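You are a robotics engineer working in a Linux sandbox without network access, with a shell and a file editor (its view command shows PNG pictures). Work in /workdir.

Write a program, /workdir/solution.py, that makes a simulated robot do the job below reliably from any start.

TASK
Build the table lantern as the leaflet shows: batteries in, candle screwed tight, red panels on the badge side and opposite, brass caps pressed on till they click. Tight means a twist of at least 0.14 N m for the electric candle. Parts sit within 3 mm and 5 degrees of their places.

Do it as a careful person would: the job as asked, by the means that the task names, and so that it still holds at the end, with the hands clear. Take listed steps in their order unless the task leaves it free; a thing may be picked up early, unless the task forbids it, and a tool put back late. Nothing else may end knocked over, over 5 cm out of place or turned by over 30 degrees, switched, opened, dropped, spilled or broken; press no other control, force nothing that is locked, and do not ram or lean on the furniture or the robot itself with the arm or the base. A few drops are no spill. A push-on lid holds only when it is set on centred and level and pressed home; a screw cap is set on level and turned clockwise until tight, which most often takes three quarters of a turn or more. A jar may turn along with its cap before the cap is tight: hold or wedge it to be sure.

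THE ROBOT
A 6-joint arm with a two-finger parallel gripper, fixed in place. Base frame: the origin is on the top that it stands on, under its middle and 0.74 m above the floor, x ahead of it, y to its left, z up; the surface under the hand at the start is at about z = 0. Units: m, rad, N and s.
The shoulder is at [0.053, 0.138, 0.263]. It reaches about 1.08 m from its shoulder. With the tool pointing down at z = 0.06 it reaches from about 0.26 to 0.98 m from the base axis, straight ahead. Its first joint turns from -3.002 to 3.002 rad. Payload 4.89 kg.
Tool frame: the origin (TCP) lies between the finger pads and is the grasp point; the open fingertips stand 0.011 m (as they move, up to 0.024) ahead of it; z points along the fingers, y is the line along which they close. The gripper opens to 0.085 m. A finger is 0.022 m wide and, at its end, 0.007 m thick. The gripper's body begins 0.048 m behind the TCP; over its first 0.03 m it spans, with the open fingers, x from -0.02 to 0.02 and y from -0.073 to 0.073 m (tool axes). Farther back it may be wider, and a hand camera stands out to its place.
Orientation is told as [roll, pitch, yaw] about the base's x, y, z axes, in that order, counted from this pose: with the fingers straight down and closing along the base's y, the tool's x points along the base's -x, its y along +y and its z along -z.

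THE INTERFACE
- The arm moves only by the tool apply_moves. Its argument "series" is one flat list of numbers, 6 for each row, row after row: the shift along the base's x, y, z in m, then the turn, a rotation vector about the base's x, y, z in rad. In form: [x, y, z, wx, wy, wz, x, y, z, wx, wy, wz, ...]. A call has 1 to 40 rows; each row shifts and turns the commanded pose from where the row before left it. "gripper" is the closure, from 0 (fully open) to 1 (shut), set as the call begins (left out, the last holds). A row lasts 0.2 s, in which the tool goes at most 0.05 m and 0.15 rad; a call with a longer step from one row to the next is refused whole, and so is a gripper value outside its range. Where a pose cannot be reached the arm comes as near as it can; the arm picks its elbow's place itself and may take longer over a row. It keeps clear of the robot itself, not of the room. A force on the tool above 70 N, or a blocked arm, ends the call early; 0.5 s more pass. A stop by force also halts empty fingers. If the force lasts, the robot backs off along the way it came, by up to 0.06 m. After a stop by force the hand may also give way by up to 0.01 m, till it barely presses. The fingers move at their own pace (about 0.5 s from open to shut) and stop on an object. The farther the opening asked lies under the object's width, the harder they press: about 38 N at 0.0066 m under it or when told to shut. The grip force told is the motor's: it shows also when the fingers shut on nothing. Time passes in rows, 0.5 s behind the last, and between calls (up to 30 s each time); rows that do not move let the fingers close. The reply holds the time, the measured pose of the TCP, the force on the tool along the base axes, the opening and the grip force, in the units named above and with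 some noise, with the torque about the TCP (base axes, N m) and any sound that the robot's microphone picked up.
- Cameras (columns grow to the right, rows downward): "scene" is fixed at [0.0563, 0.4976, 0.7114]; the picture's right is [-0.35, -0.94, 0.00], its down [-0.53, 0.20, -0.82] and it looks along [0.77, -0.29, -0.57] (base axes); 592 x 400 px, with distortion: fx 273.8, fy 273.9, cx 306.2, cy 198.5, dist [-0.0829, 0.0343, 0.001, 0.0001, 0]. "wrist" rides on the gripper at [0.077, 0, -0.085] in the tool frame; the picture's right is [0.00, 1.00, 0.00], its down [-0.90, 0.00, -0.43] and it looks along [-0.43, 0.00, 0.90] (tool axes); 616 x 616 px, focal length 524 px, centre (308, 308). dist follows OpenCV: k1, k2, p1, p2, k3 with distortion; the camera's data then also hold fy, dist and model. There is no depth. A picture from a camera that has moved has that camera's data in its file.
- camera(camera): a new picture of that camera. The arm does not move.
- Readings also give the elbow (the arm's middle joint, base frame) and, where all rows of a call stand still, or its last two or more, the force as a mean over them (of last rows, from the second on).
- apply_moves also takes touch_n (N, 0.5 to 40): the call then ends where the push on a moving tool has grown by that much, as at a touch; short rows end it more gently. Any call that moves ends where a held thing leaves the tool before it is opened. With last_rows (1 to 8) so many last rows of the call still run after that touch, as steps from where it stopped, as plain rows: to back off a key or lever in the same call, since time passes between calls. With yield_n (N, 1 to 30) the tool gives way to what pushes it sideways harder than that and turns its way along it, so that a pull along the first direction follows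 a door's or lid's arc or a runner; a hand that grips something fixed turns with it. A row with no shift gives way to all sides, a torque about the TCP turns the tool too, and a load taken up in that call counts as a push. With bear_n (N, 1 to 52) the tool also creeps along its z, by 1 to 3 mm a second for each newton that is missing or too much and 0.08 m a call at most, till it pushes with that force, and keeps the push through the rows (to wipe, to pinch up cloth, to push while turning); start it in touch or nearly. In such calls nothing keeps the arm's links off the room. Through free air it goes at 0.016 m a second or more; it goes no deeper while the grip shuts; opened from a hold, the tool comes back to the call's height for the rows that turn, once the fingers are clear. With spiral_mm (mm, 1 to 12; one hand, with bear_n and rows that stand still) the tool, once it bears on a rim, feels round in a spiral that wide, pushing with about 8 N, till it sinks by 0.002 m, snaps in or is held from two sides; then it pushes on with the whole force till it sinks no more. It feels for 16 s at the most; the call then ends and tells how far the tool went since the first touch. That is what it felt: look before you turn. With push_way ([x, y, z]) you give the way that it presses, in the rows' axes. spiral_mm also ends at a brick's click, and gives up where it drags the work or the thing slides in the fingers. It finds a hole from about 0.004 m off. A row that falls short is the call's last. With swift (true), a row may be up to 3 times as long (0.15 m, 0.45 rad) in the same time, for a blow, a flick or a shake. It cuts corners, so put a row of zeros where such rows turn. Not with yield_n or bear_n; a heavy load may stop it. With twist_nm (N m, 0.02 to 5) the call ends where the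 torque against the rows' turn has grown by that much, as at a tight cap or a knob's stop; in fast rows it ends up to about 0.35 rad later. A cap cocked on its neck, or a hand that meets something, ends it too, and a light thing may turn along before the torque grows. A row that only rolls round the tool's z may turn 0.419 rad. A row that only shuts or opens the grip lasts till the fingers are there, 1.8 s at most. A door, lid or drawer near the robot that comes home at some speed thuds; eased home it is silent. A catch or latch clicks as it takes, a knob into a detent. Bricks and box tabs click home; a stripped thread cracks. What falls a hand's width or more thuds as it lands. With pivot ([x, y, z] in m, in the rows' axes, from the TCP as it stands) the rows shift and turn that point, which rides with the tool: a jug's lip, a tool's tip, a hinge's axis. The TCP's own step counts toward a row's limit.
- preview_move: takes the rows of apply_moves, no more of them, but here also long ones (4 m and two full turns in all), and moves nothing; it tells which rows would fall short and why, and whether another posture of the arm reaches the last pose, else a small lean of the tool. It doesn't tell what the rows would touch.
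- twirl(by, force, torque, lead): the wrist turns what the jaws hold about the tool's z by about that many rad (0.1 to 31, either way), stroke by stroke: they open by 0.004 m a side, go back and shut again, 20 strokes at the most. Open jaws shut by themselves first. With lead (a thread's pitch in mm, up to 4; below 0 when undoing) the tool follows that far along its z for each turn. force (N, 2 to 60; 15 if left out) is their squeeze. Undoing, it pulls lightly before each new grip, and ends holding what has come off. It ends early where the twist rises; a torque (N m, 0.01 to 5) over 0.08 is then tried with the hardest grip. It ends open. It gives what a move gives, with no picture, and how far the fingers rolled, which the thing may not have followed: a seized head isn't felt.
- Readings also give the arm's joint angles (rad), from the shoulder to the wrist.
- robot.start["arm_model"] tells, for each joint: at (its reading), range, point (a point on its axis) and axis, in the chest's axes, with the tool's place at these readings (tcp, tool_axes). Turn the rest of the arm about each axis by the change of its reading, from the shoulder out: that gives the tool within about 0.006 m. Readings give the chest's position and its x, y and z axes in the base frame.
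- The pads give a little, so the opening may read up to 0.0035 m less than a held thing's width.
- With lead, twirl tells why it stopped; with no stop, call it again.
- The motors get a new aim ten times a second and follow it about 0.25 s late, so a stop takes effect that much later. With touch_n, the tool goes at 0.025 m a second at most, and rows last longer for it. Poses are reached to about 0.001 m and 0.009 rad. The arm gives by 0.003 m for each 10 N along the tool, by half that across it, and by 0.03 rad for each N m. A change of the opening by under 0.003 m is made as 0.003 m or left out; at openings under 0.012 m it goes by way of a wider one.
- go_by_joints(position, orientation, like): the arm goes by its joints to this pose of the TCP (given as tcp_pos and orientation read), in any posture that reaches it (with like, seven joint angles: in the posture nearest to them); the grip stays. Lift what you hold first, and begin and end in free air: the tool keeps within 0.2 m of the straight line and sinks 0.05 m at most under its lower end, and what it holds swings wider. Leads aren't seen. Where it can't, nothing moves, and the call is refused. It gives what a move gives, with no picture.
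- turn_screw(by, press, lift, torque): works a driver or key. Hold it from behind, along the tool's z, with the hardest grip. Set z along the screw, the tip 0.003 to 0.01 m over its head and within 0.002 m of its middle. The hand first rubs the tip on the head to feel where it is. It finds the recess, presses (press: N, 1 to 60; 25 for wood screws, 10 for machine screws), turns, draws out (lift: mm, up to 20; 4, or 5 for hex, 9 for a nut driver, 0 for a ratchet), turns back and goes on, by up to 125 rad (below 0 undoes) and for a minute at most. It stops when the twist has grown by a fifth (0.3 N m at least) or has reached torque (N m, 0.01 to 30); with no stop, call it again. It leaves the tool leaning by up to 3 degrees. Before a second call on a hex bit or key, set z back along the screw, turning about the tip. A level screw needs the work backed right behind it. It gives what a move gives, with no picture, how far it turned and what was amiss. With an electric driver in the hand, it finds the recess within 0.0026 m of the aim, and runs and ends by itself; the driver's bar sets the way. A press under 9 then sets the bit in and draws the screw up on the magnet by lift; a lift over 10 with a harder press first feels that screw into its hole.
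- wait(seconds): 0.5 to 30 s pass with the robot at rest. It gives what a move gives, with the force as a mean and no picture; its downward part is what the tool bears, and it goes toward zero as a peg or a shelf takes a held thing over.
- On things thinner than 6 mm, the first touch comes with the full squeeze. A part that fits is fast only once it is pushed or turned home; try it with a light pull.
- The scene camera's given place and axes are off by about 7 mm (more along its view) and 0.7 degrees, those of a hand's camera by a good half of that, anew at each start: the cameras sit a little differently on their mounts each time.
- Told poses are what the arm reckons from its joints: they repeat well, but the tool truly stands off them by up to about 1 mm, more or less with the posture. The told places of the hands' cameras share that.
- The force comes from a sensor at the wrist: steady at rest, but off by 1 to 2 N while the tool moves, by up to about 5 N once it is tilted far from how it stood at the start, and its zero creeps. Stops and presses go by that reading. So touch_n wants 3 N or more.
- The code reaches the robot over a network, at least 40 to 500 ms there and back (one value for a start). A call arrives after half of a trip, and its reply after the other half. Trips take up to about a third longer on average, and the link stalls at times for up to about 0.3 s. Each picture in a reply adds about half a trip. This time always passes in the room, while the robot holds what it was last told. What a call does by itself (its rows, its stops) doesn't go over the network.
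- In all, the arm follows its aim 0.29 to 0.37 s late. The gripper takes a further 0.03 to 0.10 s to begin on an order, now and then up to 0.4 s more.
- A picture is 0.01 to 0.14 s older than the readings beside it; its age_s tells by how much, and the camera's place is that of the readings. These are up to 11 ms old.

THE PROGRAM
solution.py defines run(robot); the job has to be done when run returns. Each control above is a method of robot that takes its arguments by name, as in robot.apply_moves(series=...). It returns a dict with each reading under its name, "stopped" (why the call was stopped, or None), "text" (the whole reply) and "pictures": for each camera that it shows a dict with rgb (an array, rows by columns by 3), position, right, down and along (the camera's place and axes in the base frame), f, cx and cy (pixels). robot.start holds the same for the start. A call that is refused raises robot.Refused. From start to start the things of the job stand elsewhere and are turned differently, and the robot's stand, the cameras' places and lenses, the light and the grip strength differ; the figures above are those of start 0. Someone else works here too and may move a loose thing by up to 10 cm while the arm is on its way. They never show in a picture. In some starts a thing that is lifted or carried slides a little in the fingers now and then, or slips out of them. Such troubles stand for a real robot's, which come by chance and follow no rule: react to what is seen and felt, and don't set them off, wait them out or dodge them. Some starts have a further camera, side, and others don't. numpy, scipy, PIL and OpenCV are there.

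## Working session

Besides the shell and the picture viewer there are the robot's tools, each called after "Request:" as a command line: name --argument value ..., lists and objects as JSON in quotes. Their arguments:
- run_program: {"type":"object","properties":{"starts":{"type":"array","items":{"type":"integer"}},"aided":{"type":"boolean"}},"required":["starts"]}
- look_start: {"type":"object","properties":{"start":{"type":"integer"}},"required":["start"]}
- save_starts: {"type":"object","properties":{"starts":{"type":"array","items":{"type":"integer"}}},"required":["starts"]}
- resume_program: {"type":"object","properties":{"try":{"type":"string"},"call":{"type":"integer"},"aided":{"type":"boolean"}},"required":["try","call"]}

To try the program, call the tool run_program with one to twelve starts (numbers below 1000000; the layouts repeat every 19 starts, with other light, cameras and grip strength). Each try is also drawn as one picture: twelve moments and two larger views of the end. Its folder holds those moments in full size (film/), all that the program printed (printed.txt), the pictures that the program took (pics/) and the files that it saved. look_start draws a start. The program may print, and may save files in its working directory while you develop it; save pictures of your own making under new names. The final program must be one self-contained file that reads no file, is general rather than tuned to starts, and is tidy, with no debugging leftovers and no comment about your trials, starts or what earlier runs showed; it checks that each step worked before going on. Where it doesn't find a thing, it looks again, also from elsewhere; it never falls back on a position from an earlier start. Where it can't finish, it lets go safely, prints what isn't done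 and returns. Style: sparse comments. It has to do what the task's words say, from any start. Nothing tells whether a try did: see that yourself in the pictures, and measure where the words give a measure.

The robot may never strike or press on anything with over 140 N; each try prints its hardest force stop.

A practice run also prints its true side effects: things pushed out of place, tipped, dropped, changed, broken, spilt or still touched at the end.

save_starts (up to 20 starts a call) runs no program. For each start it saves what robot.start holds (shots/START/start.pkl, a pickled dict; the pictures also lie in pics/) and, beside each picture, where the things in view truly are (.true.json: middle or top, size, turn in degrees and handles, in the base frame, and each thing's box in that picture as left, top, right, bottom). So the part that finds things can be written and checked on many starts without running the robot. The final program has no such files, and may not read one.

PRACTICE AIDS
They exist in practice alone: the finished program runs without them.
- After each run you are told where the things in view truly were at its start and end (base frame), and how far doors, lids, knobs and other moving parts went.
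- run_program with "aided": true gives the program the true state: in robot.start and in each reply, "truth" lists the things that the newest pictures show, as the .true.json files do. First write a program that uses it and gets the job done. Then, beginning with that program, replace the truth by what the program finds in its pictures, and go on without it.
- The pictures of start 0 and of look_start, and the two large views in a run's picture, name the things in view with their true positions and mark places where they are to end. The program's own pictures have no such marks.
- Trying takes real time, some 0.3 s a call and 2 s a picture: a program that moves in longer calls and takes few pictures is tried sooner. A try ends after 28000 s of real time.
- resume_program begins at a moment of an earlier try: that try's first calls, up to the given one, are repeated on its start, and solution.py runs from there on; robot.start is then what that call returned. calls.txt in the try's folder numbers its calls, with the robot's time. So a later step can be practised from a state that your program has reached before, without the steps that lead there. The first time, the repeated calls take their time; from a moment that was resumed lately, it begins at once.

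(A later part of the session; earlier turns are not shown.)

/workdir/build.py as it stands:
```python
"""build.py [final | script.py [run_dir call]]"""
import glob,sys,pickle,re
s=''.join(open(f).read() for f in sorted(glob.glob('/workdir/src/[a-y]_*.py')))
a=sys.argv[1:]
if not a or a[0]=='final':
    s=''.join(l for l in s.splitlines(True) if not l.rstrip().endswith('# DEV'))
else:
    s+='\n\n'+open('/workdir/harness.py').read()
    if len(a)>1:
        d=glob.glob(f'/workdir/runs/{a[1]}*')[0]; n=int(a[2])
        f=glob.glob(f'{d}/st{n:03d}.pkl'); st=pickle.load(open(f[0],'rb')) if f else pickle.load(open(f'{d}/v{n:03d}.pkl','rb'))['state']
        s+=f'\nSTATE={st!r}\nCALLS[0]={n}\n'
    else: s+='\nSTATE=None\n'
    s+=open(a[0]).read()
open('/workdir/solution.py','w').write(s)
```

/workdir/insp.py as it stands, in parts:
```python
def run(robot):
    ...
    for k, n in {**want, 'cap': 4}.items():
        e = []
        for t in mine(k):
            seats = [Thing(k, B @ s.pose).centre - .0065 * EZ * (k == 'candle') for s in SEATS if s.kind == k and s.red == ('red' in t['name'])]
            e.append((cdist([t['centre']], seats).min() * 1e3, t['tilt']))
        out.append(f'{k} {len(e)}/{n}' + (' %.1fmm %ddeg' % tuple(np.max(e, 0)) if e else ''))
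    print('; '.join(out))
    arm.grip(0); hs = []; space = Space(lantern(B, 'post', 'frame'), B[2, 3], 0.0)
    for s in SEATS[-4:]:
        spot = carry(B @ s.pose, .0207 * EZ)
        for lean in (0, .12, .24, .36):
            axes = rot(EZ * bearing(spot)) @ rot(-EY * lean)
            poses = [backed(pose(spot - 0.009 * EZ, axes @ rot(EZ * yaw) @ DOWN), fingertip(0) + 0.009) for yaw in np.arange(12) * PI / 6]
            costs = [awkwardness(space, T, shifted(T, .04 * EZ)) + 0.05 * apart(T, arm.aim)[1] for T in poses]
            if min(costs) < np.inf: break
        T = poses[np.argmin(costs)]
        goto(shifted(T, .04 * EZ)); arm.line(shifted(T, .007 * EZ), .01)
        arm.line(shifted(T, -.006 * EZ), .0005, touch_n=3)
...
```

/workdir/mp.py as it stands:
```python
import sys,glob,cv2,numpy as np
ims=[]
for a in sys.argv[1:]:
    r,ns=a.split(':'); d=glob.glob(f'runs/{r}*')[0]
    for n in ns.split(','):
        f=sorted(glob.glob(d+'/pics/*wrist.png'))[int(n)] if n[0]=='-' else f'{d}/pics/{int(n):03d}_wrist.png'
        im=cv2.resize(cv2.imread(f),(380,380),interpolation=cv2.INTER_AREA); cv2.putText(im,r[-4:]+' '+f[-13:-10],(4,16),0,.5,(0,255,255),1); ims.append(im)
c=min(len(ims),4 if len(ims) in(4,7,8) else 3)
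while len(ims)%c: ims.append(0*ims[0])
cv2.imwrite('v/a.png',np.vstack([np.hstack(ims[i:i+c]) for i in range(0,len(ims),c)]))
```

Request:
resume_program --try "059_start1013" --call 481 --aided true

```text
start 1013: the program ran to its end; ended at 1252 s after 20 calls; force stops 0; side effects: none; picture: runs/064_start1013/film.png
truly, at the start (base frame, m): lantern base middle [0.736, -0.372, 0.048], turned 68.0 degrees; lantern battery middle [0.892, -0.364, 0.045], turned 2.0 degrees; lantern battery middle [0.886, -0.276, 0.045], turned -49.0 degrees; grooved post middle [0.59, -0.198, 0.122], turned 90.0 degrees; grooved post middle [0.59, -0.142, 0.122], turned 180.0 degrees; grooved post middle [0.59, -0.088, 0.122], turned 90.0 degrees; grooved post middle [0.59, -0.033, 0.122], turned 0.0 degrees; red paper panel middle [0.63, -0.715, 0.08], turned 180.0 degrees; lattice strip middle [0.795, -0.713, 0.043], turned 180.0 degrees; blue paper panel middle [0.63, -0.66, 0.08], turned -180.0 degrees; lattice strip middle [0.795, -0.658, 0.043], turned 180.0 degrees; red paper panel middle [0.63, -0.605, 0.08], turned 180.0 degrees; lattice strip middle [0.795, -0.603, 0.043], turned 180.0 degrees; blue paper panel middle [0.63, -0.545, 0.08], turned -180.0 degrees; lattice strip middle [0.795, -0.548, 0.043], turned 180.0 degrees; lantern top frame middle [0.798, -0.008, 0.045], turned 170.0 degrees
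truly, at the end (base frame, m): lantern base middle [0.736, -0.372, 0.048], turned 68.0 degrees; grooved post middle [0.768, -0.448, 0.131], turned 68.0 degrees; grooved post middle [0.811, -0.34, 0.131], turned 159.0 degrees; grooved post middle [0.66, -0.404, 0.131], turned -22.0 degrees; grooved post middle [0.704, -0.297, 0.131], turned -112.0 degrees; red paper panel middle [0.79, -0.394, 0.111], turned 68.0 degrees; lattice strip middle [0.682, -0.35, 0.186], turned -112.0 degrees; blue paper panel middle [0.715, -0.426, 0.111], turned -22.0 degrees; lattice strip middle [0.79, -0.394, 0.186], turned 68.0 degrees; red paper panel middle [0.682, -0.351, 0.111], turned -112.0 degrees; lattice strip middle [0.714, -0.426, 0.186], turned -22.0 degrees; blue paper panel middle [0.758, -0.319, 0.111], turned -22.0 degrees; lattice strip middle [0.758, -0.319, 0.186], turned -22.0 degrees; lantern top frame middle [0.736, -0.372, 0.23], turned 68.0 degrees; electric candle middle [0.736, -0.372, 0.103], turned -73.0 degrees; corner cap middle [0.66, -0.404, 0.228], turned -112.0 degrees
battery 2/2 0.8mm 2deg; candle 1/1 0.0mm 0deg; post 4/4 0.5mm 0deg; panel 4/4 0.8mm 0deg; strip 4/4 1.0mm 0deg; frame 1/1 0.5mm 0deg; cap 1/4 0.5mm 0deg
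cap tops over their clicked height, mm: [0.9 0.8 0.8 0.7] new click: False
```

Request:
resume_program --try "059_start1014" --call 445 --aided true

```text
start 1014: the program ran to its end; ended at 1277 s after 36 calls; force stops 0; side effects: none; picture: runs/065_start1014/film.png
truly, at the start (base frame, m): lantern base middle [0.764, -0.286, 0.048], turned 29.0 degrees; lantern battery middle [0.754, -0.09, 0.045], turned 65.0 degrees; lantern battery middle [0.494, -0.119, 0.045], turned -62.0 degrees; grooved post middle [0.59, -0.148, 0.122], turned 90.0 degrees; grooved post middle [0.59, -0.092, 0.122], turned 180.0 degrees; grooved post middle [0.59, -0.038, 0.122], turned 90.0 degrees; grooved post middle [0.59, 0.017, 0.122], turned 0.0 degrees; red paper panel middle [0.63, -0.665, 0.08], turned -180.0 degrees; lattice strip middle [0.795, -0.663, 0.043], turned -180.0 degrees; blue paper panel middle [0.63, -0.61, 0.08], turned -180.0 degrees; lattice strip middle [0.795, -0.608, 0.043], turned -180.0 degrees; red paper panel middle [0.63, -0.555, 0.08], turned -180.0 degrees; lattice strip middle [0.795, -0.553, 0.043], turned -180.0 degrees; blue paper panel middle [0.63, -0.495, 0.08], turned -180.0 degrees; lattice strip middle [0.795, -0.498, 0.043], turned -180.0 degrees; lantern top frame middle [0.774, 0.05, 0.045], turned 78.0 degrees
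truly, at the end (base frame, m): lantern base middle [0.763, -0.285, 0.048], turned 29.0 degrees; lantern battery middle [0.771, -0.281, 0.08], turned 95.0 degrees; lantern battery middle [0.756, -0.29, 0.08], turned -78.0 degrees; grooved post middle [0.843, -0.308, 0.131], turned 119.0 degrees; grooved post middle [0.741, -0.364, 0.131], turned 29.0 degrees; grooved post middle [0.786, -0.206, 0.131], turned -151.0 degrees; grooved post middle [0.684, -0.263, 0.131], turned -61.0 degrees; red paper panel middle [0.791, -0.336, 0.111], turned 29.0 degrees; lattice strip middle [0.735, -0.235, 0.186], turned -151.0 degrees; blue paper panel middle [0.814, -0.257, 0.111], turned 119.0 degrees; lattice strip middle [0.792, -0.336, 0.186], turned 29.0 degrees; red paper panel middle [0.735, -0.235, 0.111], turned -151.0 degrees; lattice strip middle [0.814, -0.257, 0.186], turned 119.0 degrees; blue paper panel middle [0.713, -0.313, 0.111], turned -61.0 degrees; lattice strip middle [0.713, -0.313, 0.186], turned -61.0 degrees; lantern top frame middle [0.764, -0.286, 0.23], turned 29.0 degrees
battery 2/2 1.0mm 0deg; candle 0/1; post 4/4 1.2mm 0deg; panel 4/4 0.7mm 0deg; strip 4/4 1.0mm 0deg; frame 1/1 1.5mm 0deg; cap 0/4
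cap tops over their clicked height, mm: [0.8 1.  0.8 0.9] new click: False
```

Request:
resume_program --try "059_start1015" --call 468 --aided true

```text
start 1015: the program ran to its end; ended at 1401 s after 36 calls; force stops 0; side effects: none; picture: runs/066_start1015/film.png
truly, at the start (base frame, m): lantern base middle [0.683, -0.299, 0.048], turned 142.0 degrees; lantern battery middle [0.844, -0.232, 0.045], turned -56.0 degrees; lantern battery middle [0.881, -0.187, 0.045], turned 140.0 degrees; grooved post middle [0.59, -0.148, 0.122], turned 90.0 degrees; grooved post middle [0.59, -0.092, 0.122], turned 180.0 degrees; grooved post middle [0.59, -0.038, 0.122], turned 90.0 degrees; grooved post middle [0.59, 0.017, 0.122], turned 0.0 degrees; red paper panel middle [0.63, -0.665, 0.08], turned 180.0 degrees; lattice strip middle [0.795, -0.662, 0.043], turned 180.0 degrees; blue paper panel middle [0.63, -0.61, 0.08], turned -180.0 degrees; lattice strip middle [0.795, -0.607, 0.043], turned 180.0 degrees; red paper panel middle [0.63, -0.555, 0.08], turned 180.0 degrees; lattice strip middle [0.795, -0.552, 0.043], turned 180.0 degrees; blue paper panel middle [0.63, -0.495, 0.08], turned -180.0 degrees; lattice strip middle [0.795, -0.497, 0.043], turned 180.0 degrees; lantern top frame middle [0.744, 0.11, 0.045], turned -12.0 degrees
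truly, at the end (base frame, m): lantern base middle [0.682, -0.299, 0.048], turned 142.0 degrees; lantern battery middle [0.676, -0.294, 0.08], turned -93.0 degrees; lantern battery middle [0.689, -0.304, 0.08], turned -49.0 degrees; grooved post middle [0.692, -0.381, 0.131], turned 52.0 degrees; grooved post middle [0.764, -0.289, 0.131], turned 142.0 degrees; grooved post middle [0.673, -0.218, 0.131], turned -128.0 degrees; grooved post middle [0.601, -0.309, 0.131], turned -38.0 degrees; red paper panel middle [0.718, -0.254, 0.111], turned -38.0 degrees; lattice strip middle [0.637, -0.264, 0.186], turned -128.0 degrees; blue paper panel middle [0.728, -0.335, 0.111], turned 52.0 degrees; lattice strip middle [0.728, -0.335, 0.186], turned 52.0 degrees; red paper panel middle [0.647, -0.345, 0.111], turned -38.0 degrees; lattice strip middle [0.718, -0.254, 0.186], turned -38.0 degrees; blue paper panel middle [0.637, -0.264, 0.111], turned -128.0 degrees; lattice strip middle [0.647, -0.345, 0.186], turned -38.0 degrees; lantern top frame middle [0.682, -0.3, 0.23], turned -38.0 degrees
battery 2/2 0.6mm 1deg; candle 0/1; post 4/4 1.1mm 0deg; panel 4/4 1.0mm 0deg; strip 4/4 1.1mm 0deg; frame 1/1 1.1mm 0deg; cap 0/4
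cap tops over their clicked height, mm: [1.2 1.2 1.1 0.9] new click: False
```

Request:
resume_program --try "059_start1016" --call 508 --aided true

```text
start 1016: the program ran to its end; ended at 1246 s after 36 calls; force stops 0; side effects: none; picture: runs/067_start1016/film.png
truly, at the start (base frame, m): lantern base middle [0.664, -0.369, 0.048], turned -115.0 degrees; lantern battery middle [0.821, -0.441, 0.045], turned -14.0 degrees; lantern battery middle [0.8, 0.044, 0.045], turned -24.0 degrees; grooved post middle [0.54, -0.148, 0.122], turned 90.0 degrees; grooved post middle [0.54, -0.092, 0.122], turned 180.0 degrees; grooved post middle [0.54, -0.038, 0.122], turned 90.0 degrees; grooved post middle [0.54, 0.017, 0.122], turned 0.0 degrees; red paper panel middle [0.58, -0.665, 0.08], turned 180.0 degrees; lattice strip middle [0.745, -0.663, 0.043], turned 180.0 degrees; blue paper panel middle [0.58, -0.61, 0.08], turned -180.0 degrees; lattice strip middle [0.745, -0.608, 0.043], turned 180.0 degrees; red paper panel middle [0.58, -0.555, 0.08], turned 180.0 degrees; lattice strip middle [0.745, -0.553, 0.043], turned 180.0 degrees; blue paper panel middle [0.58, -0.495, 0.08], turned -180.0 degrees; lattice strip middle [0.745, -0.498, 0.043], turned 180.0 degrees; lantern top frame middle [0.673, 0.035, 0.045], turned 81.0 degrees
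truly, at the end (base frame, m): lantern base middle [0.744, -0.366, 0.048], turned -117.0 degrees; lantern battery middle [0.748, -0.359, 0.08], turned 65.0 degrees; lantern battery middle [0.741, -0.374, 0.08], turned -140.0 degrees; grooved post middle [0.822, -0.34, 0.131], turned 154.0 degrees; grooved post middle [0.718, -0.288, 0.131], turned -117.0 degrees; grooved post middle [0.77, -0.444, 0.131], turned 64.0 degrees; grooved post middle [0.666, -0.392, 0.131], turned -26.0 degrees; red paper panel middle [0.796, -0.392, 0.111], turned 63.0 degrees; lattice strip middle [0.718, -0.418, 0.186], turned 154.0 degrees; blue paper panel middle [0.77, -0.314, 0.111], turned -26.0 degrees; lattice strip middle [0.77, -0.314, 0.186], turned 154.0 degrees; red paper panel middle [0.692, -0.341, 0.111], turned -116.0 degrees; lattice strip middle [0.796, -0.392, 0.186], turned 63.0 degrees; blue paper panel middle [0.718, -0.418, 0.111], turned -26.0 degrees; lattice strip middle [0.692, -0.341, 0.186], turned -116.0 degrees; lantern top frame middle [0.744, -0.366, 0.23], turned -117.0 degrees
battery 2/2 1.0mm 0deg; candle 0/1; post 4/4 0.7mm 0deg; panel 4/4 1.4mm 0deg; strip 4/4 1.5mm 0deg; frame 1/1 0.5mm 0deg; cap 0/4
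cap tops over their clicked height, mm: [0.8 0.9 0.9 0.8] new click: False
```

Request:
resume_program --try "059_start1017" --call 471 --aided true

```text
start 1017: the program ran to its end; ended at 1138 s after 20 calls; force stops 0; side effects: none; picture: runs/068_start1017/film.png
truly, at the start (base frame, m): lantern base middle [0.615, -0.355, 0.048], turned 99.0 degrees; lantern battery middle [0.544, -0.231, 0.045], turned -88.0 degrees; lantern battery middle [0.789, -0.389, 0.045], turned 154.0 degrees; grooved post middle [0.54, -0.148, 0.122], turned 90.0 degrees; grooved post middle [0.54, -0.092, 0.122], turned 180.0 degrees; grooved post middle [0.54, -0.038, 0.122], turned 90.0 degrees; grooved post middle [0.54, 0.017, 0.122], turned 0.0 degrees; red paper panel middle [0.58, -0.665, 0.08], turned 180.0 degrees; lattice strip middle [0.745, -0.663, 0.043], turned 180.0 degrees; blue paper panel middle [0.58, -0.61, 0.08], turned -180.0 degrees; lattice strip middle [0.745, -0.608, 0.043], turned 180.0 degrees; red paper panel middle [0.58, -0.555, 0.08], turned 180.0 degrees; lattice strip middle [0.745, -0.553, 0.043], turned 180.0 degrees; blue paper panel middle [0.58, -0.495, 0.08], turned -180.0 degrees; lattice strip middle [0.745, -0.498, 0.043], turned 180.0 degrees; lantern top frame middle [0.691, 0.142, 0.045], turned -116.0 degrees
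truly, at the end (base frame, m): lantern base middle [0.615, -0.354, 0.048], turned 99.0 degrees; grooved post middle [0.681, -0.403, 0.131], turned 99.0 degrees; grooved post middle [0.663, -0.288, 0.131], turned -171.0 degrees; grooved post middle [0.567, -0.421, 0.131], turned 9.0 degrees; grooved post middle [0.549, -0.307, 0.131], turned -81.0 degrees; red paper panel middle [0.673, -0.345, 0.111], turned 99.0 degrees; lattice strip middle [0.558, -0.364, 0.186], turned -81.0 degrees; blue paper panel middle [0.624, -0.412, 0.111], turned 9.0 degrees; lattice strip middle [0.672, -0.345, 0.186], turned 99.0 degrees; red paper panel middle [0.558, -0.363, 0.111], turned -81.0 degrees; blue paper panel middle [0.606, -0.297, 0.111], turned -171.0 degrees; lattice strip middle [0.606, -0.298, 0.186], turned -171.0 degrees; lantern top frame middle [0.615, -0.354, 0.23], turned 99.0 degrees; electric candle middle [0.615, -0.354, 0.103], turned -118.0 degrees; corner cap middle [0.567, -0.421, 0.228], turned -128.0 degrees; corner cap middle [0.681, -0.402, 0.228], turned -96.0 degrees
battery 2/2 1.5mm 2deg; candle 1/1 0.0mm 0deg; post 4/4 0.9mm 0deg; panel 4/4 0.7mm 0deg; strip 4/4 1.4mm 0deg; frame 1/1 0.5mm 0deg; cap 4/4 1.3mm 0deg
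cap tops over their clicked height, mm: [1.4 1.5 1.3 1.2] new click: False
```

Request:
resume_program --try "060_start1018" --call 476 --aided true

```text
start 1018: the program ran to its end; ended at 1259 s after 20 calls; force stops 0; side effects: none; picture: runs/069_start1018/film.png
truly, at the start (base frame, m): lantern base middle [0.668, -0.306, 0.048], turned -162.0 degrees; lantern battery middle [0.81, -0.438, 0.045], turned 70.0 degrees; lantern battery middle [0.753, -0.154, 0.045], turned -74.0 degrees; grooved post middle [0.59, -0.148, 0.122], turned 90.0 degrees; grooved post middle [0.59, -0.092, 0.122], turned 180.0 degrees; grooved post middle [0.59, -0.038, 0.122], turned 90.0 degrees; grooved post middle [0.59, 0.017, 0.122], turned 0.0 degrees; red paper panel middle [0.63, -0.665, 0.08], turned 180.0 degrees; lattice strip middle [0.795, -0.662, 0.043], turned 180.0 degrees; blue paper panel middle [0.63, -0.61, 0.08], turned -180.0 degrees; lattice strip middle [0.795, -0.607, 0.043], turned 180.0 degrees; red paper panel middle [0.63, -0.555, 0.08], turned 180.0 degrees; lattice strip middle [0.795, -0.552, 0.043], turned 180.0 degrees; blue paper panel middle [0.63, -0.495, 0.08], turned -180.0 degrees; lattice strip middle [0.795, -0.497, 0.043], turned 180.0 degrees; lantern top frame middle [0.815, -0.006, 0.045], turned 78.0 degrees
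truly, at the end (base frame, m): lantern base middle [0.667, -0.305, 0.048], turned -162.0 degrees; grooved post middle [0.74, -0.343, 0.131], turned 108.0 degrees; grooved post middle [0.705, -0.232, 0.131], turned -162.0 degrees; grooved post middle [0.629, -0.379, 0.131], turned 18.0 degrees; grooved post middle [0.594, -0.268, 0.131], turned -72.0 degrees; red paper panel middle [0.685, -0.361, 0.111], turned 18.0 degrees; lattice strip middle [0.612, -0.324, 0.186], turned -72.0 degrees; blue paper panel middle [0.723, -0.288, 0.111], turned 108.0 degrees; lattice strip middle [0.723, -0.288, 0.186], turned 107.0 degrees; red paper panel middle [0.65, -0.25, 0.111], turned -162.0 degrees; lattice strip middle [0.685, -0.361, 0.186], turned 18.0 degrees; blue paper panel middle [0.612, -0.324, 0.111], turned -72.0 degrees; lattice strip middle [0.65, -0.25, 0.186], turned -162.0 degrees; lantern top frame middle [0.668, -0.306, 0.23], turned -162.0 degrees; electric candle middle [0.667, -0.305, 0.103], turned -139.0 degrees; corner cap middle [0.705, -0.232, 0.228], turned 107.0 degrees
battery 2/2 1.2mm 0deg; candle 1/1 0.0mm 0deg; post 4/4 1.2mm 0deg; panel 4/4 1.2mm 0deg; strip 4/4 1.3mm 0deg; frame 1/1 1.1mm 0deg; cap 1/4 0.8mm 0deg
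cap tops over their clicked height, mm: [0.7 0.8 0.9 0.8] new click: False
```

Request:
resume_program --try "060_start1020" --call 427 --aided true

```text
start 1020: the program ran to its end; ended at 1074 s after 36 calls; force stops 0; side effects: none; picture: runs/070_start1020/film.png
truly, at the start (base frame, m): lantern base middle [0.606, -0.343, 0.048], turned -36.0 degrees; lantern battery middle [0.75, -0.351, 0.045], turned -146.0 degrees; lantern battery middle [0.746, -0.162, 0.045], turned 178.0 degrees; grooved post middle [0.54, -0.148, 0.122], turned 90.0 degrees; grooved post middle [0.54, -0.092, 0.122], turned 180.0 degrees; grooved post middle [0.54, -0.038, 0.122], turned 90.0 degrees; grooved post middle [0.54, 0.017, 0.122], turned 0.0 degrees; red paper panel middle [0.58, -0.665, 0.08], turned 180.0 degrees; lattice strip middle [0.745, -0.663, 0.043], turned 180.0 degrees; blue paper panel middle [0.58, -0.61, 0.08], turned -180.0 degrees; lattice strip middle [0.745, -0.608, 0.043], turned 180.0 degrees; red paper panel middle [0.58, -0.555, 0.08], turned 180.0 degrees; lattice strip middle [0.745, -0.553, 0.043], turned 180.0 degrees; blue paper panel middle [0.58, -0.495, 0.08], turned -180.0 degrees; lattice strip middle [0.745, -0.498, 0.043], turned 180.0 degrees; lantern top frame middle [0.694, 0.042, 0.045], turned 92.0 degrees
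truly, at the end (base frame, m): lantern base middle [0.606, -0.343, 0.048], turned -36.0 degrees; lantern battery middle [0.613, -0.348, 0.08], turned -176.0 degrees; lantern battery middle [0.599, -0.338, 0.08], turned 142.0 degrees; grooved post middle [0.687, -0.331, 0.131], turned 144.0 degrees; grooved post middle [0.594, -0.262, 0.131], turned -126.0 degrees; grooved post middle [0.619, -0.424, 0.131], turned 53.0 degrees; grooved post middle [0.525, -0.355, 0.131], turned -36.0 degrees; red paper panel middle [0.641, -0.297, 0.111], turned -36.0 degrees; lattice strip middle [0.653, -0.378, 0.186], turned 53.0 degrees; blue paper panel middle [0.653, -0.378, 0.111], turned 54.0 degrees; lattice strip middle [0.641, -0.297, 0.186], turned -36.0 degrees; red paper panel middle [0.572, -0.39, 0.111], turned -36.0 degrees; lattice strip middle [0.572, -0.39, 0.186], turned -37.0 degrees; blue paper panel middle [0.559, -0.309, 0.111], turned -126.0 degrees; lattice strip middle [0.559, -0.309, 0.186], turned -126.0 degrees; lantern top frame middle [0.606, -0.343, 0.23], turned -36.0 degrees
battery 2/2 0.3mm 1deg; candle 0/1; post 4/4 0.8mm 0deg; panel 4/4 1.3mm 0deg; strip 4/4 1.4mm 0deg; frame 1/1 0.5mm 0deg; cap 0/4
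cap tops over their clicked height, mm: [0.8 0.7 0.6 0.7] new click: False
```

Request:
resume_program --try "060_start1021" --call 527 --aided true

```text
start 1021: the program ran to its end; ended at 1235 s after 20 calls; force stops 0; side effects: none; picture: runs/071_start1021/film.png
truly, at the start (base frame, m): lantern base middle [0.741, -0.263, 0.048], turned -72.0 degrees; lantern battery middle [0.675, 0.121, 0.045], turned 56.0 degrees; lantern battery middle [0.699, -0.139, 0.045], turned 109.0 degrees; grooved post middle [0.59, -0.148, 0.122], turned 90.0 degrees; grooved post middle [0.59, -0.092, 0.122], turned 180.0 degrees; grooved post middle [0.59, -0.038, 0.122], turned 90.0 degrees; grooved post middle [0.59, 0.017, 0.122], turned 0.0 degrees; red paper panel middle [0.63, -0.665, 0.08], turned 180.0 degrees; lattice strip middle [0.795, -0.663, 0.043], turned 180.0 degrees; blue paper panel middle [0.63, -0.61, 0.08], turned -180.0 degrees; lattice strip middle [0.795, -0.608, 0.043], turned 180.0 degrees; red paper panel middle [0.63, -0.555, 0.08], turned 180.0 degrees; lattice strip middle [0.795, -0.553, 0.043], turned 180.0 degrees; blue paper panel middle [0.63, -0.495, 0.08], turned -180.0 degrees; lattice strip middle [0.795, -0.498, 0.043], turned 180.0 degrees; lantern top frame middle [0.81, 0.013, 0.045], turned 92.0 degrees
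truly, at the end (base frame, m): lantern base middle [0.754, -0.29, 0.048], turned -71.0 degrees; lantern battery middle [0.757, -0.298, 0.08], turned 8.0 degrees; grooved post middle [0.827, -0.326, 0.131], turned 109.0 degrees; grooved post middle [0.79, -0.216, 0.131], turned -161.0 degrees; grooved post middle [0.718, -0.364, 0.131], turned 19.0 degrees; grooved post middle [0.68, -0.254, 0.131], turned -71.0 degrees; red paper panel middle [0.808, -0.271, 0.111], turned 109.0 degrees; lattice strip middle [0.699, -0.309, 0.186], turned -71.0 degrees; blue paper panel middle [0.773, -0.345, 0.111], turned 19.0 degrees; lattice strip middle [0.809, -0.271, 0.186], turned 109.0 degrees; red paper panel middle [0.699, -0.309, 0.111], turned -71.0 degrees; lattice strip middle [0.773, -0.345, 0.186], turned 19.0 degrees; blue paper panel middle [0.735, -0.235, 0.111], turned -161.0 degrees; lattice strip middle [0.735, -0.235, 0.186], turned -161.0 degrees; lantern top frame middle [0.754, -0.29, 0.23], turned -71.0 degrees; electric candle middle [0.754, -0.29, 0.103], turned -100.0 degrees
battery 2/2 0.3mm 0deg; candle 1/1 0.0mm 0deg; post 4/4 0.3mm 0deg; panel 4/4 0.8mm 0deg; strip 4/4 0.5mm 0deg; frame 1/1 0.5mm 0deg; cap 0/4
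cap tops over their clicked height, mm: [2.1 2.1 2.3 2.1] new click: False
```

Request:
resume_program --try "060_start1022" --call 507 --aided true

```text
start 1022: the program ran to its end; ended at 1465 s after 36 calls; force stops 0; side effects: none; picture: runs/072_start1022/film.png
truly, at the start (base frame, m): lantern base middle [0.67, -0.324, 0.048], turned 72.0 degrees; lantern battery middle [0.546, -0.188, 0.045], turned 18.0 degrees; lantern battery middle [0.87, -0.393, 0.045], turned 156.0 degrees; grooved post middle [0.59, -0.148, 0.122], turned 90.0 degrees; grooved post middle [0.59, -0.092, 0.122], turned 180.0 degrees; grooved post middle [0.59, -0.038, 0.122], turned 90.0 degrees; grooved post middle [0.59, 0.017, 0.122], turned 0.0 degrees; red paper panel middle [0.63, -0.665, 0.08], turned 180.0 degrees; lattice strip middle [0.795, -0.663, 0.043], turned 180.0 degrees; blue paper panel middle [0.63, -0.61, 0.08], turned -180.0 degrees; lattice strip middle [0.795, -0.608, 0.043], turned 180.0 degrees; red paper panel middle [0.63, -0.555, 0.08], turned 180.0 degrees; lattice strip middle [0.795, -0.553, 0.043], turned 180.0 degrees; blue paper panel middle [0.63, -0.495, 0.08], turned -180.0 degrees; lattice strip middle [0.795, -0.498, 0.043], turned 180.0 degrees; lantern top frame middle [0.758, 0.012, 0.045], turned -136.0 degrees
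truly, at the end (base frame, m): lantern base middle [0.67, -0.324, 0.048], turned 71.0 degrees; lantern battery middle [0.673, -0.316, 0.081], turned 165.0 degrees; lantern battery middle [0.667, -0.332, 0.08], turned -132.0 degrees; grooved post middle [0.706, -0.397, 0.131], turned 71.0 degrees; grooved post middle [0.743, -0.287, 0.131], turned 161.0 degrees; grooved post middle [0.596, -0.36, 0.131], turned -19.0 degrees; grooved post middle [0.633, -0.25, 0.131], turned -109.0 degrees; red paper panel middle [0.725, -0.342, 0.111], turned 71.0 degrees; lattice strip middle [0.615, -0.305, 0.186], turned -109.0 degrees; blue paper panel middle [0.651, -0.379, 0.111], turned -19.0 degrees; lattice strip middle [0.725, -0.342, 0.186], turned 71.0 degrees; red paper panel middle [0.615, -0.305, 0.111], turned -109.0 degrees; lattice strip middle [0.651, -0.379, 0.186], turned -18.0 degrees; blue paper panel middle [0.688, -0.269, 0.111], turned -18.0 degrees; lattice strip middle [0.688, -0.269, 0.186], turned -18.0 degrees; lantern top frame middle [0.669, -0.324, 0.23], turned 71.0 degrees
battery 2/2 0.9mm 1deg; candle 0/1; post 4/4 1.3mm 0deg; panel 4/4 0.9mm 0deg; strip 4/4 1.0mm 0deg; frame 1/1 1.1mm 0deg; cap 0/4
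cap tops over their clicked height, mm: [0.7 0.8 0.6 0.8] new click: False
```

Request:
resume_program --try "060_start1023" --call 451 --aided true

```text
start 1023: the program ran to its end; ended at 1152 s after 18 calls; force stops 0; side effects: none; picture: runs/073_start1023/film.png
truly, at the start (base frame, m): lantern base middle [0.716, -0.311, 0.048], turned 26.0 degrees; lantern battery middle [0.654, 0.116, 0.045], turned -105.0 degrees; lantern battery middle [0.795, -0.061, 0.045], turned -115.0 degrees; grooved post middle [0.59, -0.148, 0.122], turned 90.0 degrees; grooved post middle [0.59, -0.092, 0.122], turned 180.0 degrees; grooved post middle [0.59, -0.038, 0.122], turned 90.0 degrees; grooved post middle [0.59, 0.017, 0.122], turned 0.0 degrees; red paper panel middle [0.63, -0.665, 0.08], turned 180.0 degrees; lattice strip middle [0.795, -0.663, 0.043], turned 180.0 degrees; blue paper panel middle [0.63, -0.61, 0.08], turned -180.0 degrees; lattice strip middle [0.795, -0.608, 0.043], turned 180.0 degrees; red paper panel middle [0.63, -0.555, 0.08], turned 180.0 degrees; lattice strip middle [0.795, -0.553, 0.043], turned 180.0 degrees; blue paper panel middle [0.63, -0.495, 0.08], turned -180.0 degrees; lattice strip middle [0.795, -0.498, 0.043], turned 180.0 degrees; lantern top frame middle [0.797, 0.093, 0.045], turned -118.0 degrees
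truly, at the end (base frame, m): lantern base middle [0.716, -0.311, 0.048], turned 26.0 degrees; lantern battery middle [0.723, -0.307, 0.08], turned -89.0 degrees; grooved post middle [0.793, -0.338, 0.131], turned 116.0 degrees; grooved post middle [0.743, -0.233, 0.131], turned -154.0 degrees; grooved post middle [0.689, -0.388, 0.131], turned 26.0 degrees; grooved post middle [0.638, -0.283, 0.131], turned -64.0 degrees; red paper panel middle [0.741, -0.363, 0.111], turned 26.0 degrees; lattice strip middle [0.691, -0.258, 0.186], turned -154.0 degrees; blue paper panel middle [0.768, -0.286, 0.111], turned 116.0 degrees; lattice strip middle [0.741, -0.363, 0.186], turned 26.0 degrees; red paper panel middle [0.691, -0.258, 0.111], turned -154.0 degrees; lattice strip middle [0.768, -0.285, 0.186], turned 116.0 degrees; blue paper panel middle [0.664, -0.336, 0.111], turned -64.0 degrees; lattice strip middle [0.663, -0.336, 0.186], turned -65.0 degrees; lantern top frame middle [0.715, -0.31, 0.23], turned -154.0 degrees; electric candle middle [0.716, -0.311, 0.103], turned -98.0 degrees
battery 2/2 0.8mm 0deg; candle 1/1 0.0mm 0deg; post 4/4 1.4mm 0deg; panel 4/4 1.0mm 0deg; strip 4/4 1.1mm 0deg; frame 1/1 1.5mm 0deg; cap 0/4
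cap tops over their clicked height, mm: [1.5 1.6 1.6 1.3] new click: False
```

```bash
cd /workdir && python3 build.py final && cmp solution.py fin_059.py && cmp solution.py runs/060_start1023/solution.py && echo restored; python3 - <<'E'
import glob,cv2,numpy as np
ims=[]
for d in sorted(glob.glob('runs/059_*')+glob.glob('runs/060_*')):
    f=sorted(glob.glob(d+'/film/*.png'))[-1]; im=cv2.imread(f)
    im=cv2.resize(im[:, 160:],(432,400)); cv2.putText(im,d[-4:],(4,18),0,.6,(0,255,255),2); ims.append(im)
cv2.imwrite('v/ends.png',np.vstack([np.hstack(ims[i:i+4]) for i in range(0,12,4)]))
E
```

```text
restored
```

```bash
cd /workdir && sed -e "s/for s in SEATS\[-4:\]:/for s in SEATS[-5:]:/" -e "s/carry(B @ s.pose, .0207 \* EZ)/carry(B @ s.pose, SHAPES[s.kind].bounds[1][2] * EZ)/" -e "s/cap tops over their clicked height/frame handle, then cap tops, over their due height/" insp.py > insp2.py && python3 build.py insp2.py && python3 mp.py 059_start1014:-1 059_start1015:-1 059_start1016:-1 060_start1020:-1 060_start1022:-1 060_start1021:-1 && cp v/a.png v/b.png && python3 mp.py 065:-9 066:-9 067:-9 070:-9 072:-9 071:-1
```

```text
(no output)
```

Request:
resume_program --try "060_start1021" --call 527 --aided true

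```text
start 1021: the program ran to its end; ended at 1256 s after 40 calls; force stops 0; side effects: none; picture: runs/074_start1021/film.png
truly, at the start (base frame, m): lantern base middle [0.741, -0.263, 0.048], turned -72.0 degrees; lantern battery middle [0.675, 0.121, 0.045], turned 56.0 degrees; lantern battery middle [0.699, -0.139, 0.045], turned 109.0 degrees; grooved post middle [0.59, -0.148, 0.122], turned 90.0 degrees; grooved post middle [0.59, -0.092, 0.122], turned 180.0 degrees; grooved post middle [0.59, -0.038, 0.122], turned 90.0 degrees; grooved post middle [0.59, 0.017, 0.122], turned 0.0 degrees; red paper panel middle [0.63, -0.665, 0.08], turned 180.0 degrees; lattice strip middle [0.795, -0.663, 0.043], turned 180.0 degrees; blue paper panel middle [0.63, -0.61, 0.08], turned -180.0 degrees; lattice strip middle [0.795, -0.608, 0.043], turned 180.0 degrees; red paper panel middle [0.63, -0.555, 0.08], turned 180.0 degrees; lattice strip middle [0.795, -0.553, 0.043], turned 180.0 degrees; blue paper panel middle [0.63, -0.495, 0.08], turned -180.0 degrees; lattice strip middle [0.795, -0.498, 0.043], turned 180.0 degrees; lantern top frame middle [0.81, 0.013, 0.045], turned 92.0 degrees
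truly, at the end (base frame, m): lantern base middle [0.754, -0.29, 0.048], turned -71.0 degrees; grooved post middle [0.828, -0.326, 0.131], turned 109.0 degrees; grooved post middle [0.79, -0.216, 0.131], turned -161.0 degrees; grooved post middle [0.718, -0.364, 0.131], turned 19.0 degrees; grooved post middle [0.68, -0.254, 0.131], turned -71.0 degrees; red paper panel middle [0.808, -0.271, 0.111], turned 109.0 degrees; lattice strip middle [0.699, -0.309, 0.186], turned -71.0 degrees; blue paper panel middle [0.773, -0.345, 0.111], turned 19.0 degrees; lattice strip middle [0.809, -0.271, 0.186], turned 109.0 degrees; red paper panel middle [0.699, -0.309, 0.111], turned -71.0 degrees; lattice strip middle [0.773, -0.345, 0.186], turned 19.0 degrees; blue paper panel middle [0.735, -0.235, 0.111], turned -161.0 degrees; lantern top frame middle [0.754, -0.29, 0.23], turned -72.0 degrees; electric candle middle [0.754, -0.29, 0.103], turned -100.0 degrees; corner cap middle [0.718, -0.364, 0.228], turned -117.0 degrees; corner cap middle [0.68, -0.254, 0.228], turned -101.0 degrees
battery 0/2; candle 1/1 0.0mm 0deg; post 4/4 0.3mm 0deg; panel 4/4 0.8mm 0deg; strip 4/4 0.5mm 0deg; frame 1/1 0.5mm 0deg; cap 3/4 0.3mm 0deg
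frame handle, then cap tops, over their due height, mm: [4.5 2.  2.4 2.2 2.3] new click: False
```

Request:
resume_program --try "059_start1017" --call 471 --aided true

```text
start 1017: the program ran to its end; ended at 1159 s after 40 calls; force stops 0; side effects: none; picture: runs/075_start1017/film.png
truly, at the start (base frame, m): lantern base middle [0.615, -0.355, 0.048], turned 99.0 degrees; lantern battery middle [0.544, -0.231, 0.045], turned -88.0 degrees; lantern battery middle [0.789, -0.389, 0.045], turned 154.0 degrees; grooved post middle [0.54, -0.148, 0.122], turned 90.0 degrees; grooved post middle [0.54, -0.092, 0.122], turned 180.0 degrees; grooved post middle [0.54, -0.038, 0.122], turned 90.0 degrees; grooved post middle [0.54, 0.017, 0.122], turned 0.0 degrees; red paper panel middle [0.58, -0.665, 0.08], turned 180.0 degrees; lattice strip middle [0.745, -0.663, 0.043], turned 180.0 degrees; blue paper panel middle [0.58, -0.61, 0.08], turned -180.0 degrees; lattice strip middle [0.745, -0.608, 0.043], turned 180.0 degrees; red paper panel middle [0.58, -0.555, 0.08], turned 180.0 degrees; lattice strip middle [0.745, -0.553, 0.043], turned 180.0 degrees; blue paper panel middle [0.58, -0.495, 0.08], turned -180.0 degrees; lattice strip middle [0.745, -0.498, 0.043], turned 180.0 degrees; lantern top frame middle [0.691, 0.142, 0.045], turned -116.0 degrees
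truly, at the end (base frame, m): lantern base middle [0.615, -0.354, 0.048], turned 99.0 degrees; grooved post middle [0.681, -0.403, 0.131], turned 99.0 degrees; grooved post middle [0.663, -0.288, 0.131], turned -171.0 degrees; grooved post middle [0.567, -0.421, 0.131], turned 9.0 degrees; grooved post middle [0.549, -0.306, 0.131], turned -81.0 degrees; red paper panel middle [0.673, -0.345, 0.111], turned 99.0 degrees; lattice strip middle [0.558, -0.364, 0.186], turned -81.0 degrees; blue paper panel middle [0.624, -0.412, 0.111], turned 9.0 degrees; lattice strip middle [0.672, -0.345, 0.186], turned 99.0 degrees; red paper panel middle [0.558, -0.363, 0.111], turned -81.0 degrees; blue paper panel middle [0.606, -0.297, 0.111], turned -171.0 degrees; lattice strip middle [0.606, -0.298, 0.186], turned -171.0 degrees; lantern top frame middle [0.615, -0.354, 0.23], turned 99.0 degrees; electric candle middle [0.615, -0.354, 0.103], turned -118.0 degrees; corner cap middle [0.567, -0.421, 0.228], turned -128.0 degrees; corner cap middle [0.681, -0.403, 0.228], turned -96.0 degrees
battery 0/2; candle 1/1 0.0mm 0deg; post 4/4 0.9mm 0deg; panel 4/4 0.7mm 0deg; strip 4/4 1.4mm 0deg; frame 1/1 0.5mm 0deg; cap 4/4 1.3mm 0deg
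frame handle, then cap tops, over their due height, mm: [3.5 1.5 1.2 1.3 1.2] new click: False
```

```bash
cd /workdir && python3 build.py final && cmp solution.py runs/060_start1023/solution.py && echo restored
```

```text
restored
```

View /workdir/v/a.png

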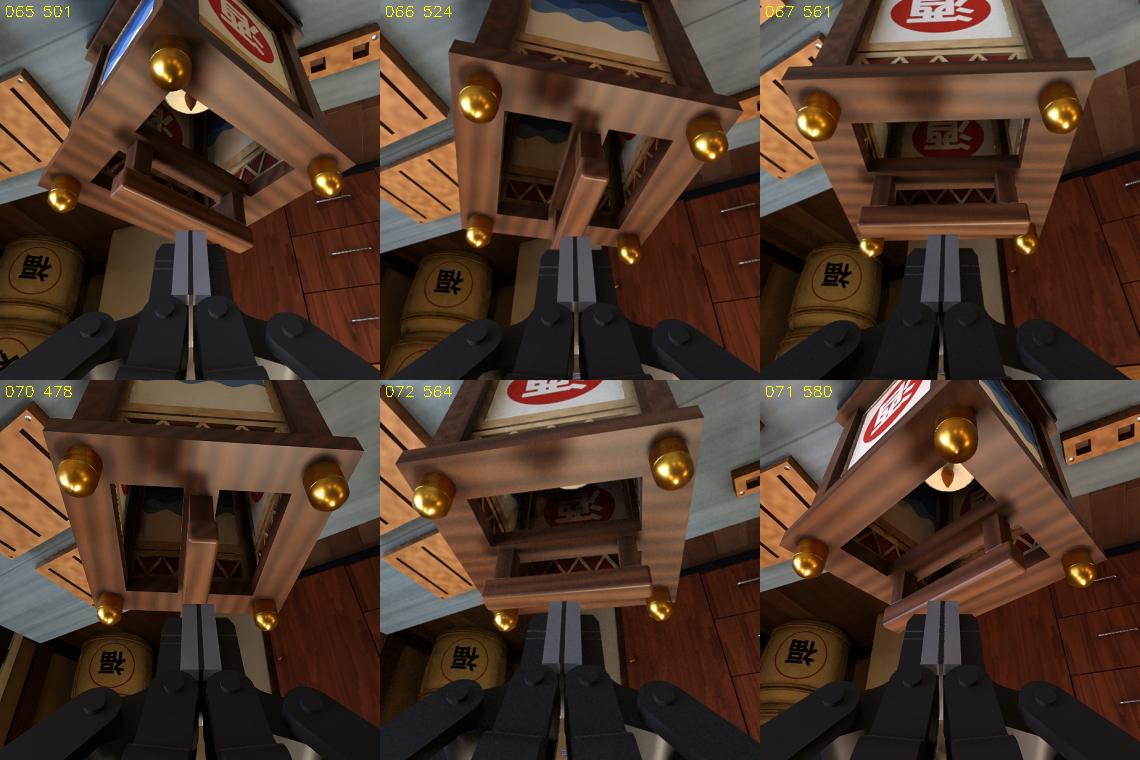

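View /workdir/v/ends.png

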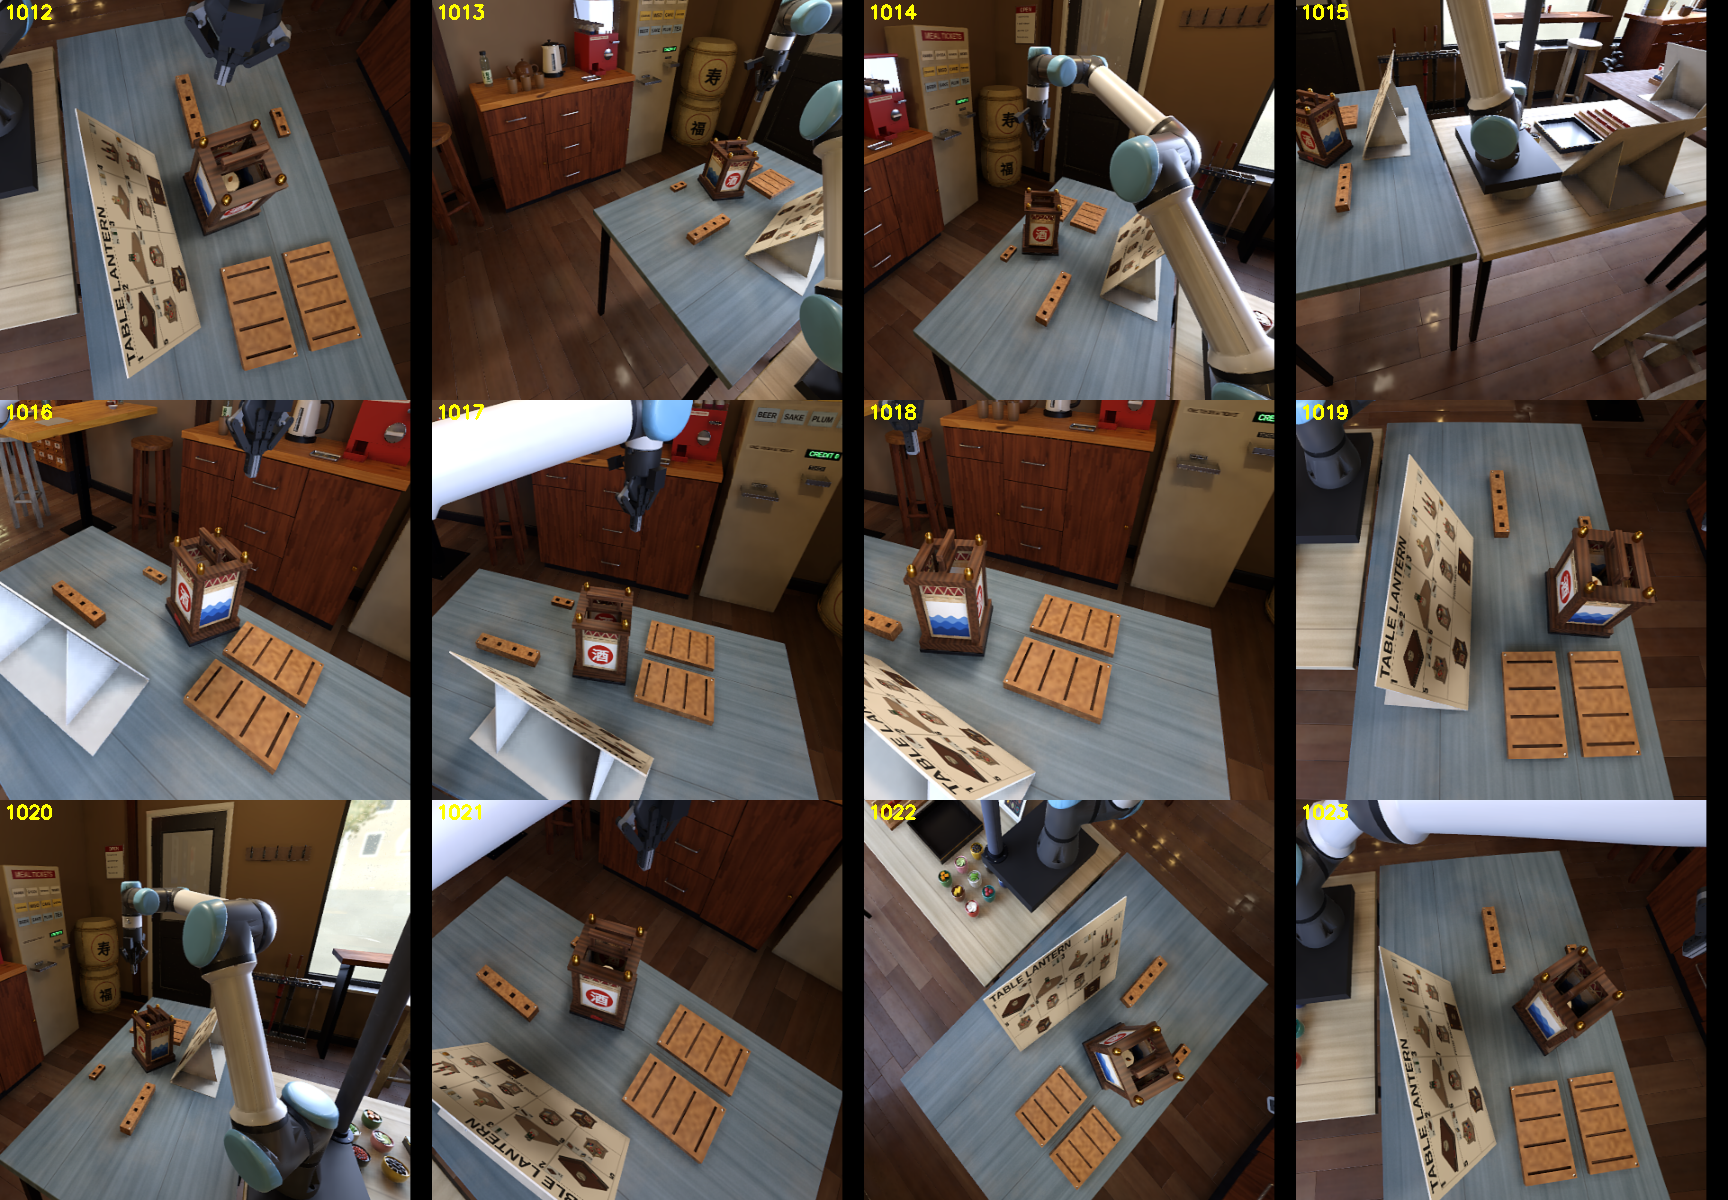

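```bash
cd /workdir && cat > insp3.py <<'E'
def run(robot):
    tr = robot.camera(camera='wrist')['truth'] + robot.camera(camera='scene')['truth']
    print({(tuple(t['centre']), t['tilt']) for t in tr if 'candle' in t['name']})
E
python3 build.py insp3.py; cat pl.py; for r in 059_start1014 059_start1015 059_start1016 060_start1020 060_start1022; do echo $r; awk 'NR%40==0' runs/$r/calls.txt | tr '\n' ';' | cut -c1-260; echo; done; ls runs/060_start1019/pics/*wrist.png | tail -32 | sed 's/.*\///' | tr '\n' ' '
```

```text
import sys,glob,json,re,numpy as np
d=glob.glob(f'runs/{sys.argv[1]}*')[0]
calls=[l.split() for l in open(d+'/calls.txt')]
cams=[c for c in calls if c[3]=='camera']
js=sorted(glob.glob(d+'/pics/*wrist.json'),key=lambda f:int(re.search(r'/(\d+)_',f[len(d):])[1]))
print(len(cams),len(js))
a,b=int(sys.argv[2]),int(sys.argv[3])
for f in js:
    n=int(re.search(r'/(\d+)_',f[len(d):])[1]); j=json.load(open(f)); p=np.array(j['position']); al=np.array(j['along'])
    if a<=n<=b: print(n,p.round(3),(p+al*(0.03-p[2])/al[2]).round(3)[:2])
059_start1014
40 131.3 s camera;80 238.9 s apply_moves;120 312.0 s apply_moves;160 425.1 s apply_moves;200 537.7 s apply_moves;240 666.3 s apply_moves;280 790.8 s apply_moves;320 906.8 s camera;360 1013.5 s apply_moves;400 1107.6 s apply_moves;440 1205.4 s apply_moves;

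059_start1015
40 131.3 s camera;80 246.6 s apply_moves;120 348.7 s apply_moves;160 440.0 s apply_moves;200 560.8 s apply_moves;240 671.7 s apply_moves;280 807.3 s apply_moves;320 934.7 s camera;360 1060.9 s apply_moves;400 1165.7 s apply_moves;440 1264.0 s apply_moves;

059_start1016
40 81.5 s apply_moves;80 203.8 s apply_moves;120 285.9 s apply_moves;160 346.8 s camera;200 461.0 s apply_moves;240 548.1 s apply_moves;280 648.8 s apply_moves;320 763.7 s apply_moves;360 875.4 s apply_moves;400 968.9 s apply_moves;440 1056.0 s camera;480 1140

060_start1020
40 119.3 s camera;80 202.3 s apply_moves;120 258.6 s apply_moves;160 356.6 s apply_moves;200 450.1 s apply_moves;240 564.6 s camera;280 684.0 s apply_moves;320 779.5 s camera;360 875.9 s camera;400 964.0 s apply_moves;

060_start1022
40 133.0 s camera;80 237.5 s apply_moves;120 313.6 s apply_moves;160 428.2 s apply_moves;200 532.6 s apply_moves;240 652.0 s apply_moves;280 779.6 s apply_moves;320 903.6 s apply_moves;360 1017.6 s apply_moves;400 1127.4 s apply_moves;440 1231.5 s apply_moves;

415_wrist.png 421_wrist.png 432_wrist.png 440_wrist.png 442_wrist.png 444_wrist.png 447_wrist.png 451_wrist.png 458_wrist.png 464_wrist.png 471_wrist.png 473_wrist.png 475_wrist.png 478_wrist.png 483_wrist.png 488_wrist.png 498_wrist.png 504_wrist.png 507_wrist.png 513_wrist.png 518_wrist.png 521_wrist.png 524_wrist.png 526_wrist.png 529_wrist.png 535_wrist.png 541_wrist.png 553_wrist.png 559_wrist.png 565_wrist.png 571_wrist.png 577_wrist.png 
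```

Request:
resume_program --try "060_start1022" --call 507 --aided true

```text
start 1022: the program ran to its end; ended at 1401 s after 2 calls; force stops 0; side effects: none; picture: runs/076_start1022/film.png
truly, at the start (base frame, m): lantern base middle [0.67, -0.324, 0.048], turned 72.0 degrees; lantern battery middle [0.546, -0.188, 0.045], turned 18.0 degrees; lantern battery middle [0.87, -0.393, 0.045], turned 156.0 degrees; grooved post middle [0.59, -0.148, 0.122], turned 90.0 degrees; grooved post middle [0.59, -0.092, 0.122], turned 180.0 degrees; grooved post middle [0.59, -0.038, 0.122], turned 90.0 degrees; grooved post middle [0.59, 0.017, 0.122], turned 0.0 degrees; red paper panel middle [0.63, -0.665, 0.08], turned 180.0 degrees; lattice strip middle [0.795, -0.663, 0.043], turned 180.0 degrees; blue paper panel middle [0.63, -0.61, 0.08], turned -180.0 degrees; lattice strip middle [0.795, -0.608, 0.043], turned 180.0 degrees; red paper panel middle [0.63, -0.555, 0.08], turned 180.0 degrees; lattice strip middle [0.795, -0.553, 0.043], turned 180.0 degrees; blue paper panel middle [0.63, -0.495, 0.08], turned -180.0 degrees; lattice strip middle [0.795, -0.498, 0.043], turned 180.0 degrees; lantern top frame middle [0.758, 0.012, 0.045], turned -136.0 degrees
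truly, at the end (base frame, m): lantern base middle [0.67, -0.324, 0.048], turned 71.0 degrees; grooved post middle [0.706, -0.397, 0.131], turned 71.0 degrees; grooved post middle [0.743, -0.287, 0.131], turned 161.0 degrees; grooved post middle [0.596, -0.36, 0.131], turned -19.0 degrees; grooved post middle [0.633, -0.25, 0.131], turned -109.0 degrees; red paper panel middle [0.725, -0.342, 0.111], turned 71.0 degrees; lattice strip middle [0.615, -0.305, 0.186], turned -109.0 degrees; blue paper panel middle [0.651, -0.379, 0.111], turned -19.0 degrees; lattice strip middle [0.725, -0.342, 0.186], turned 71.0 degrees; red paper panel middle [0.615, -0.305, 0.111], turned -109.0 degrees; lattice strip middle [0.651, -0.379, 0.186], turned -18.0 degrees; blue paper panel middle [0.688, -0.269, 0.111], turned -18.0 degrees; lattice strip middle [0.688, -0.269, 0.186], turned -18.0 degrees; lantern top frame middle [0.669, -0.324, 0.23], turned 71.0 degrees; electric candle middle [0.67, -0.324, 0.103], turned -101.0 degrees; corner cap middle [0.633, -0.25, 0.228], turned 125.0 degrees
{((0.67, -0.324, 0.103), 0)}
```

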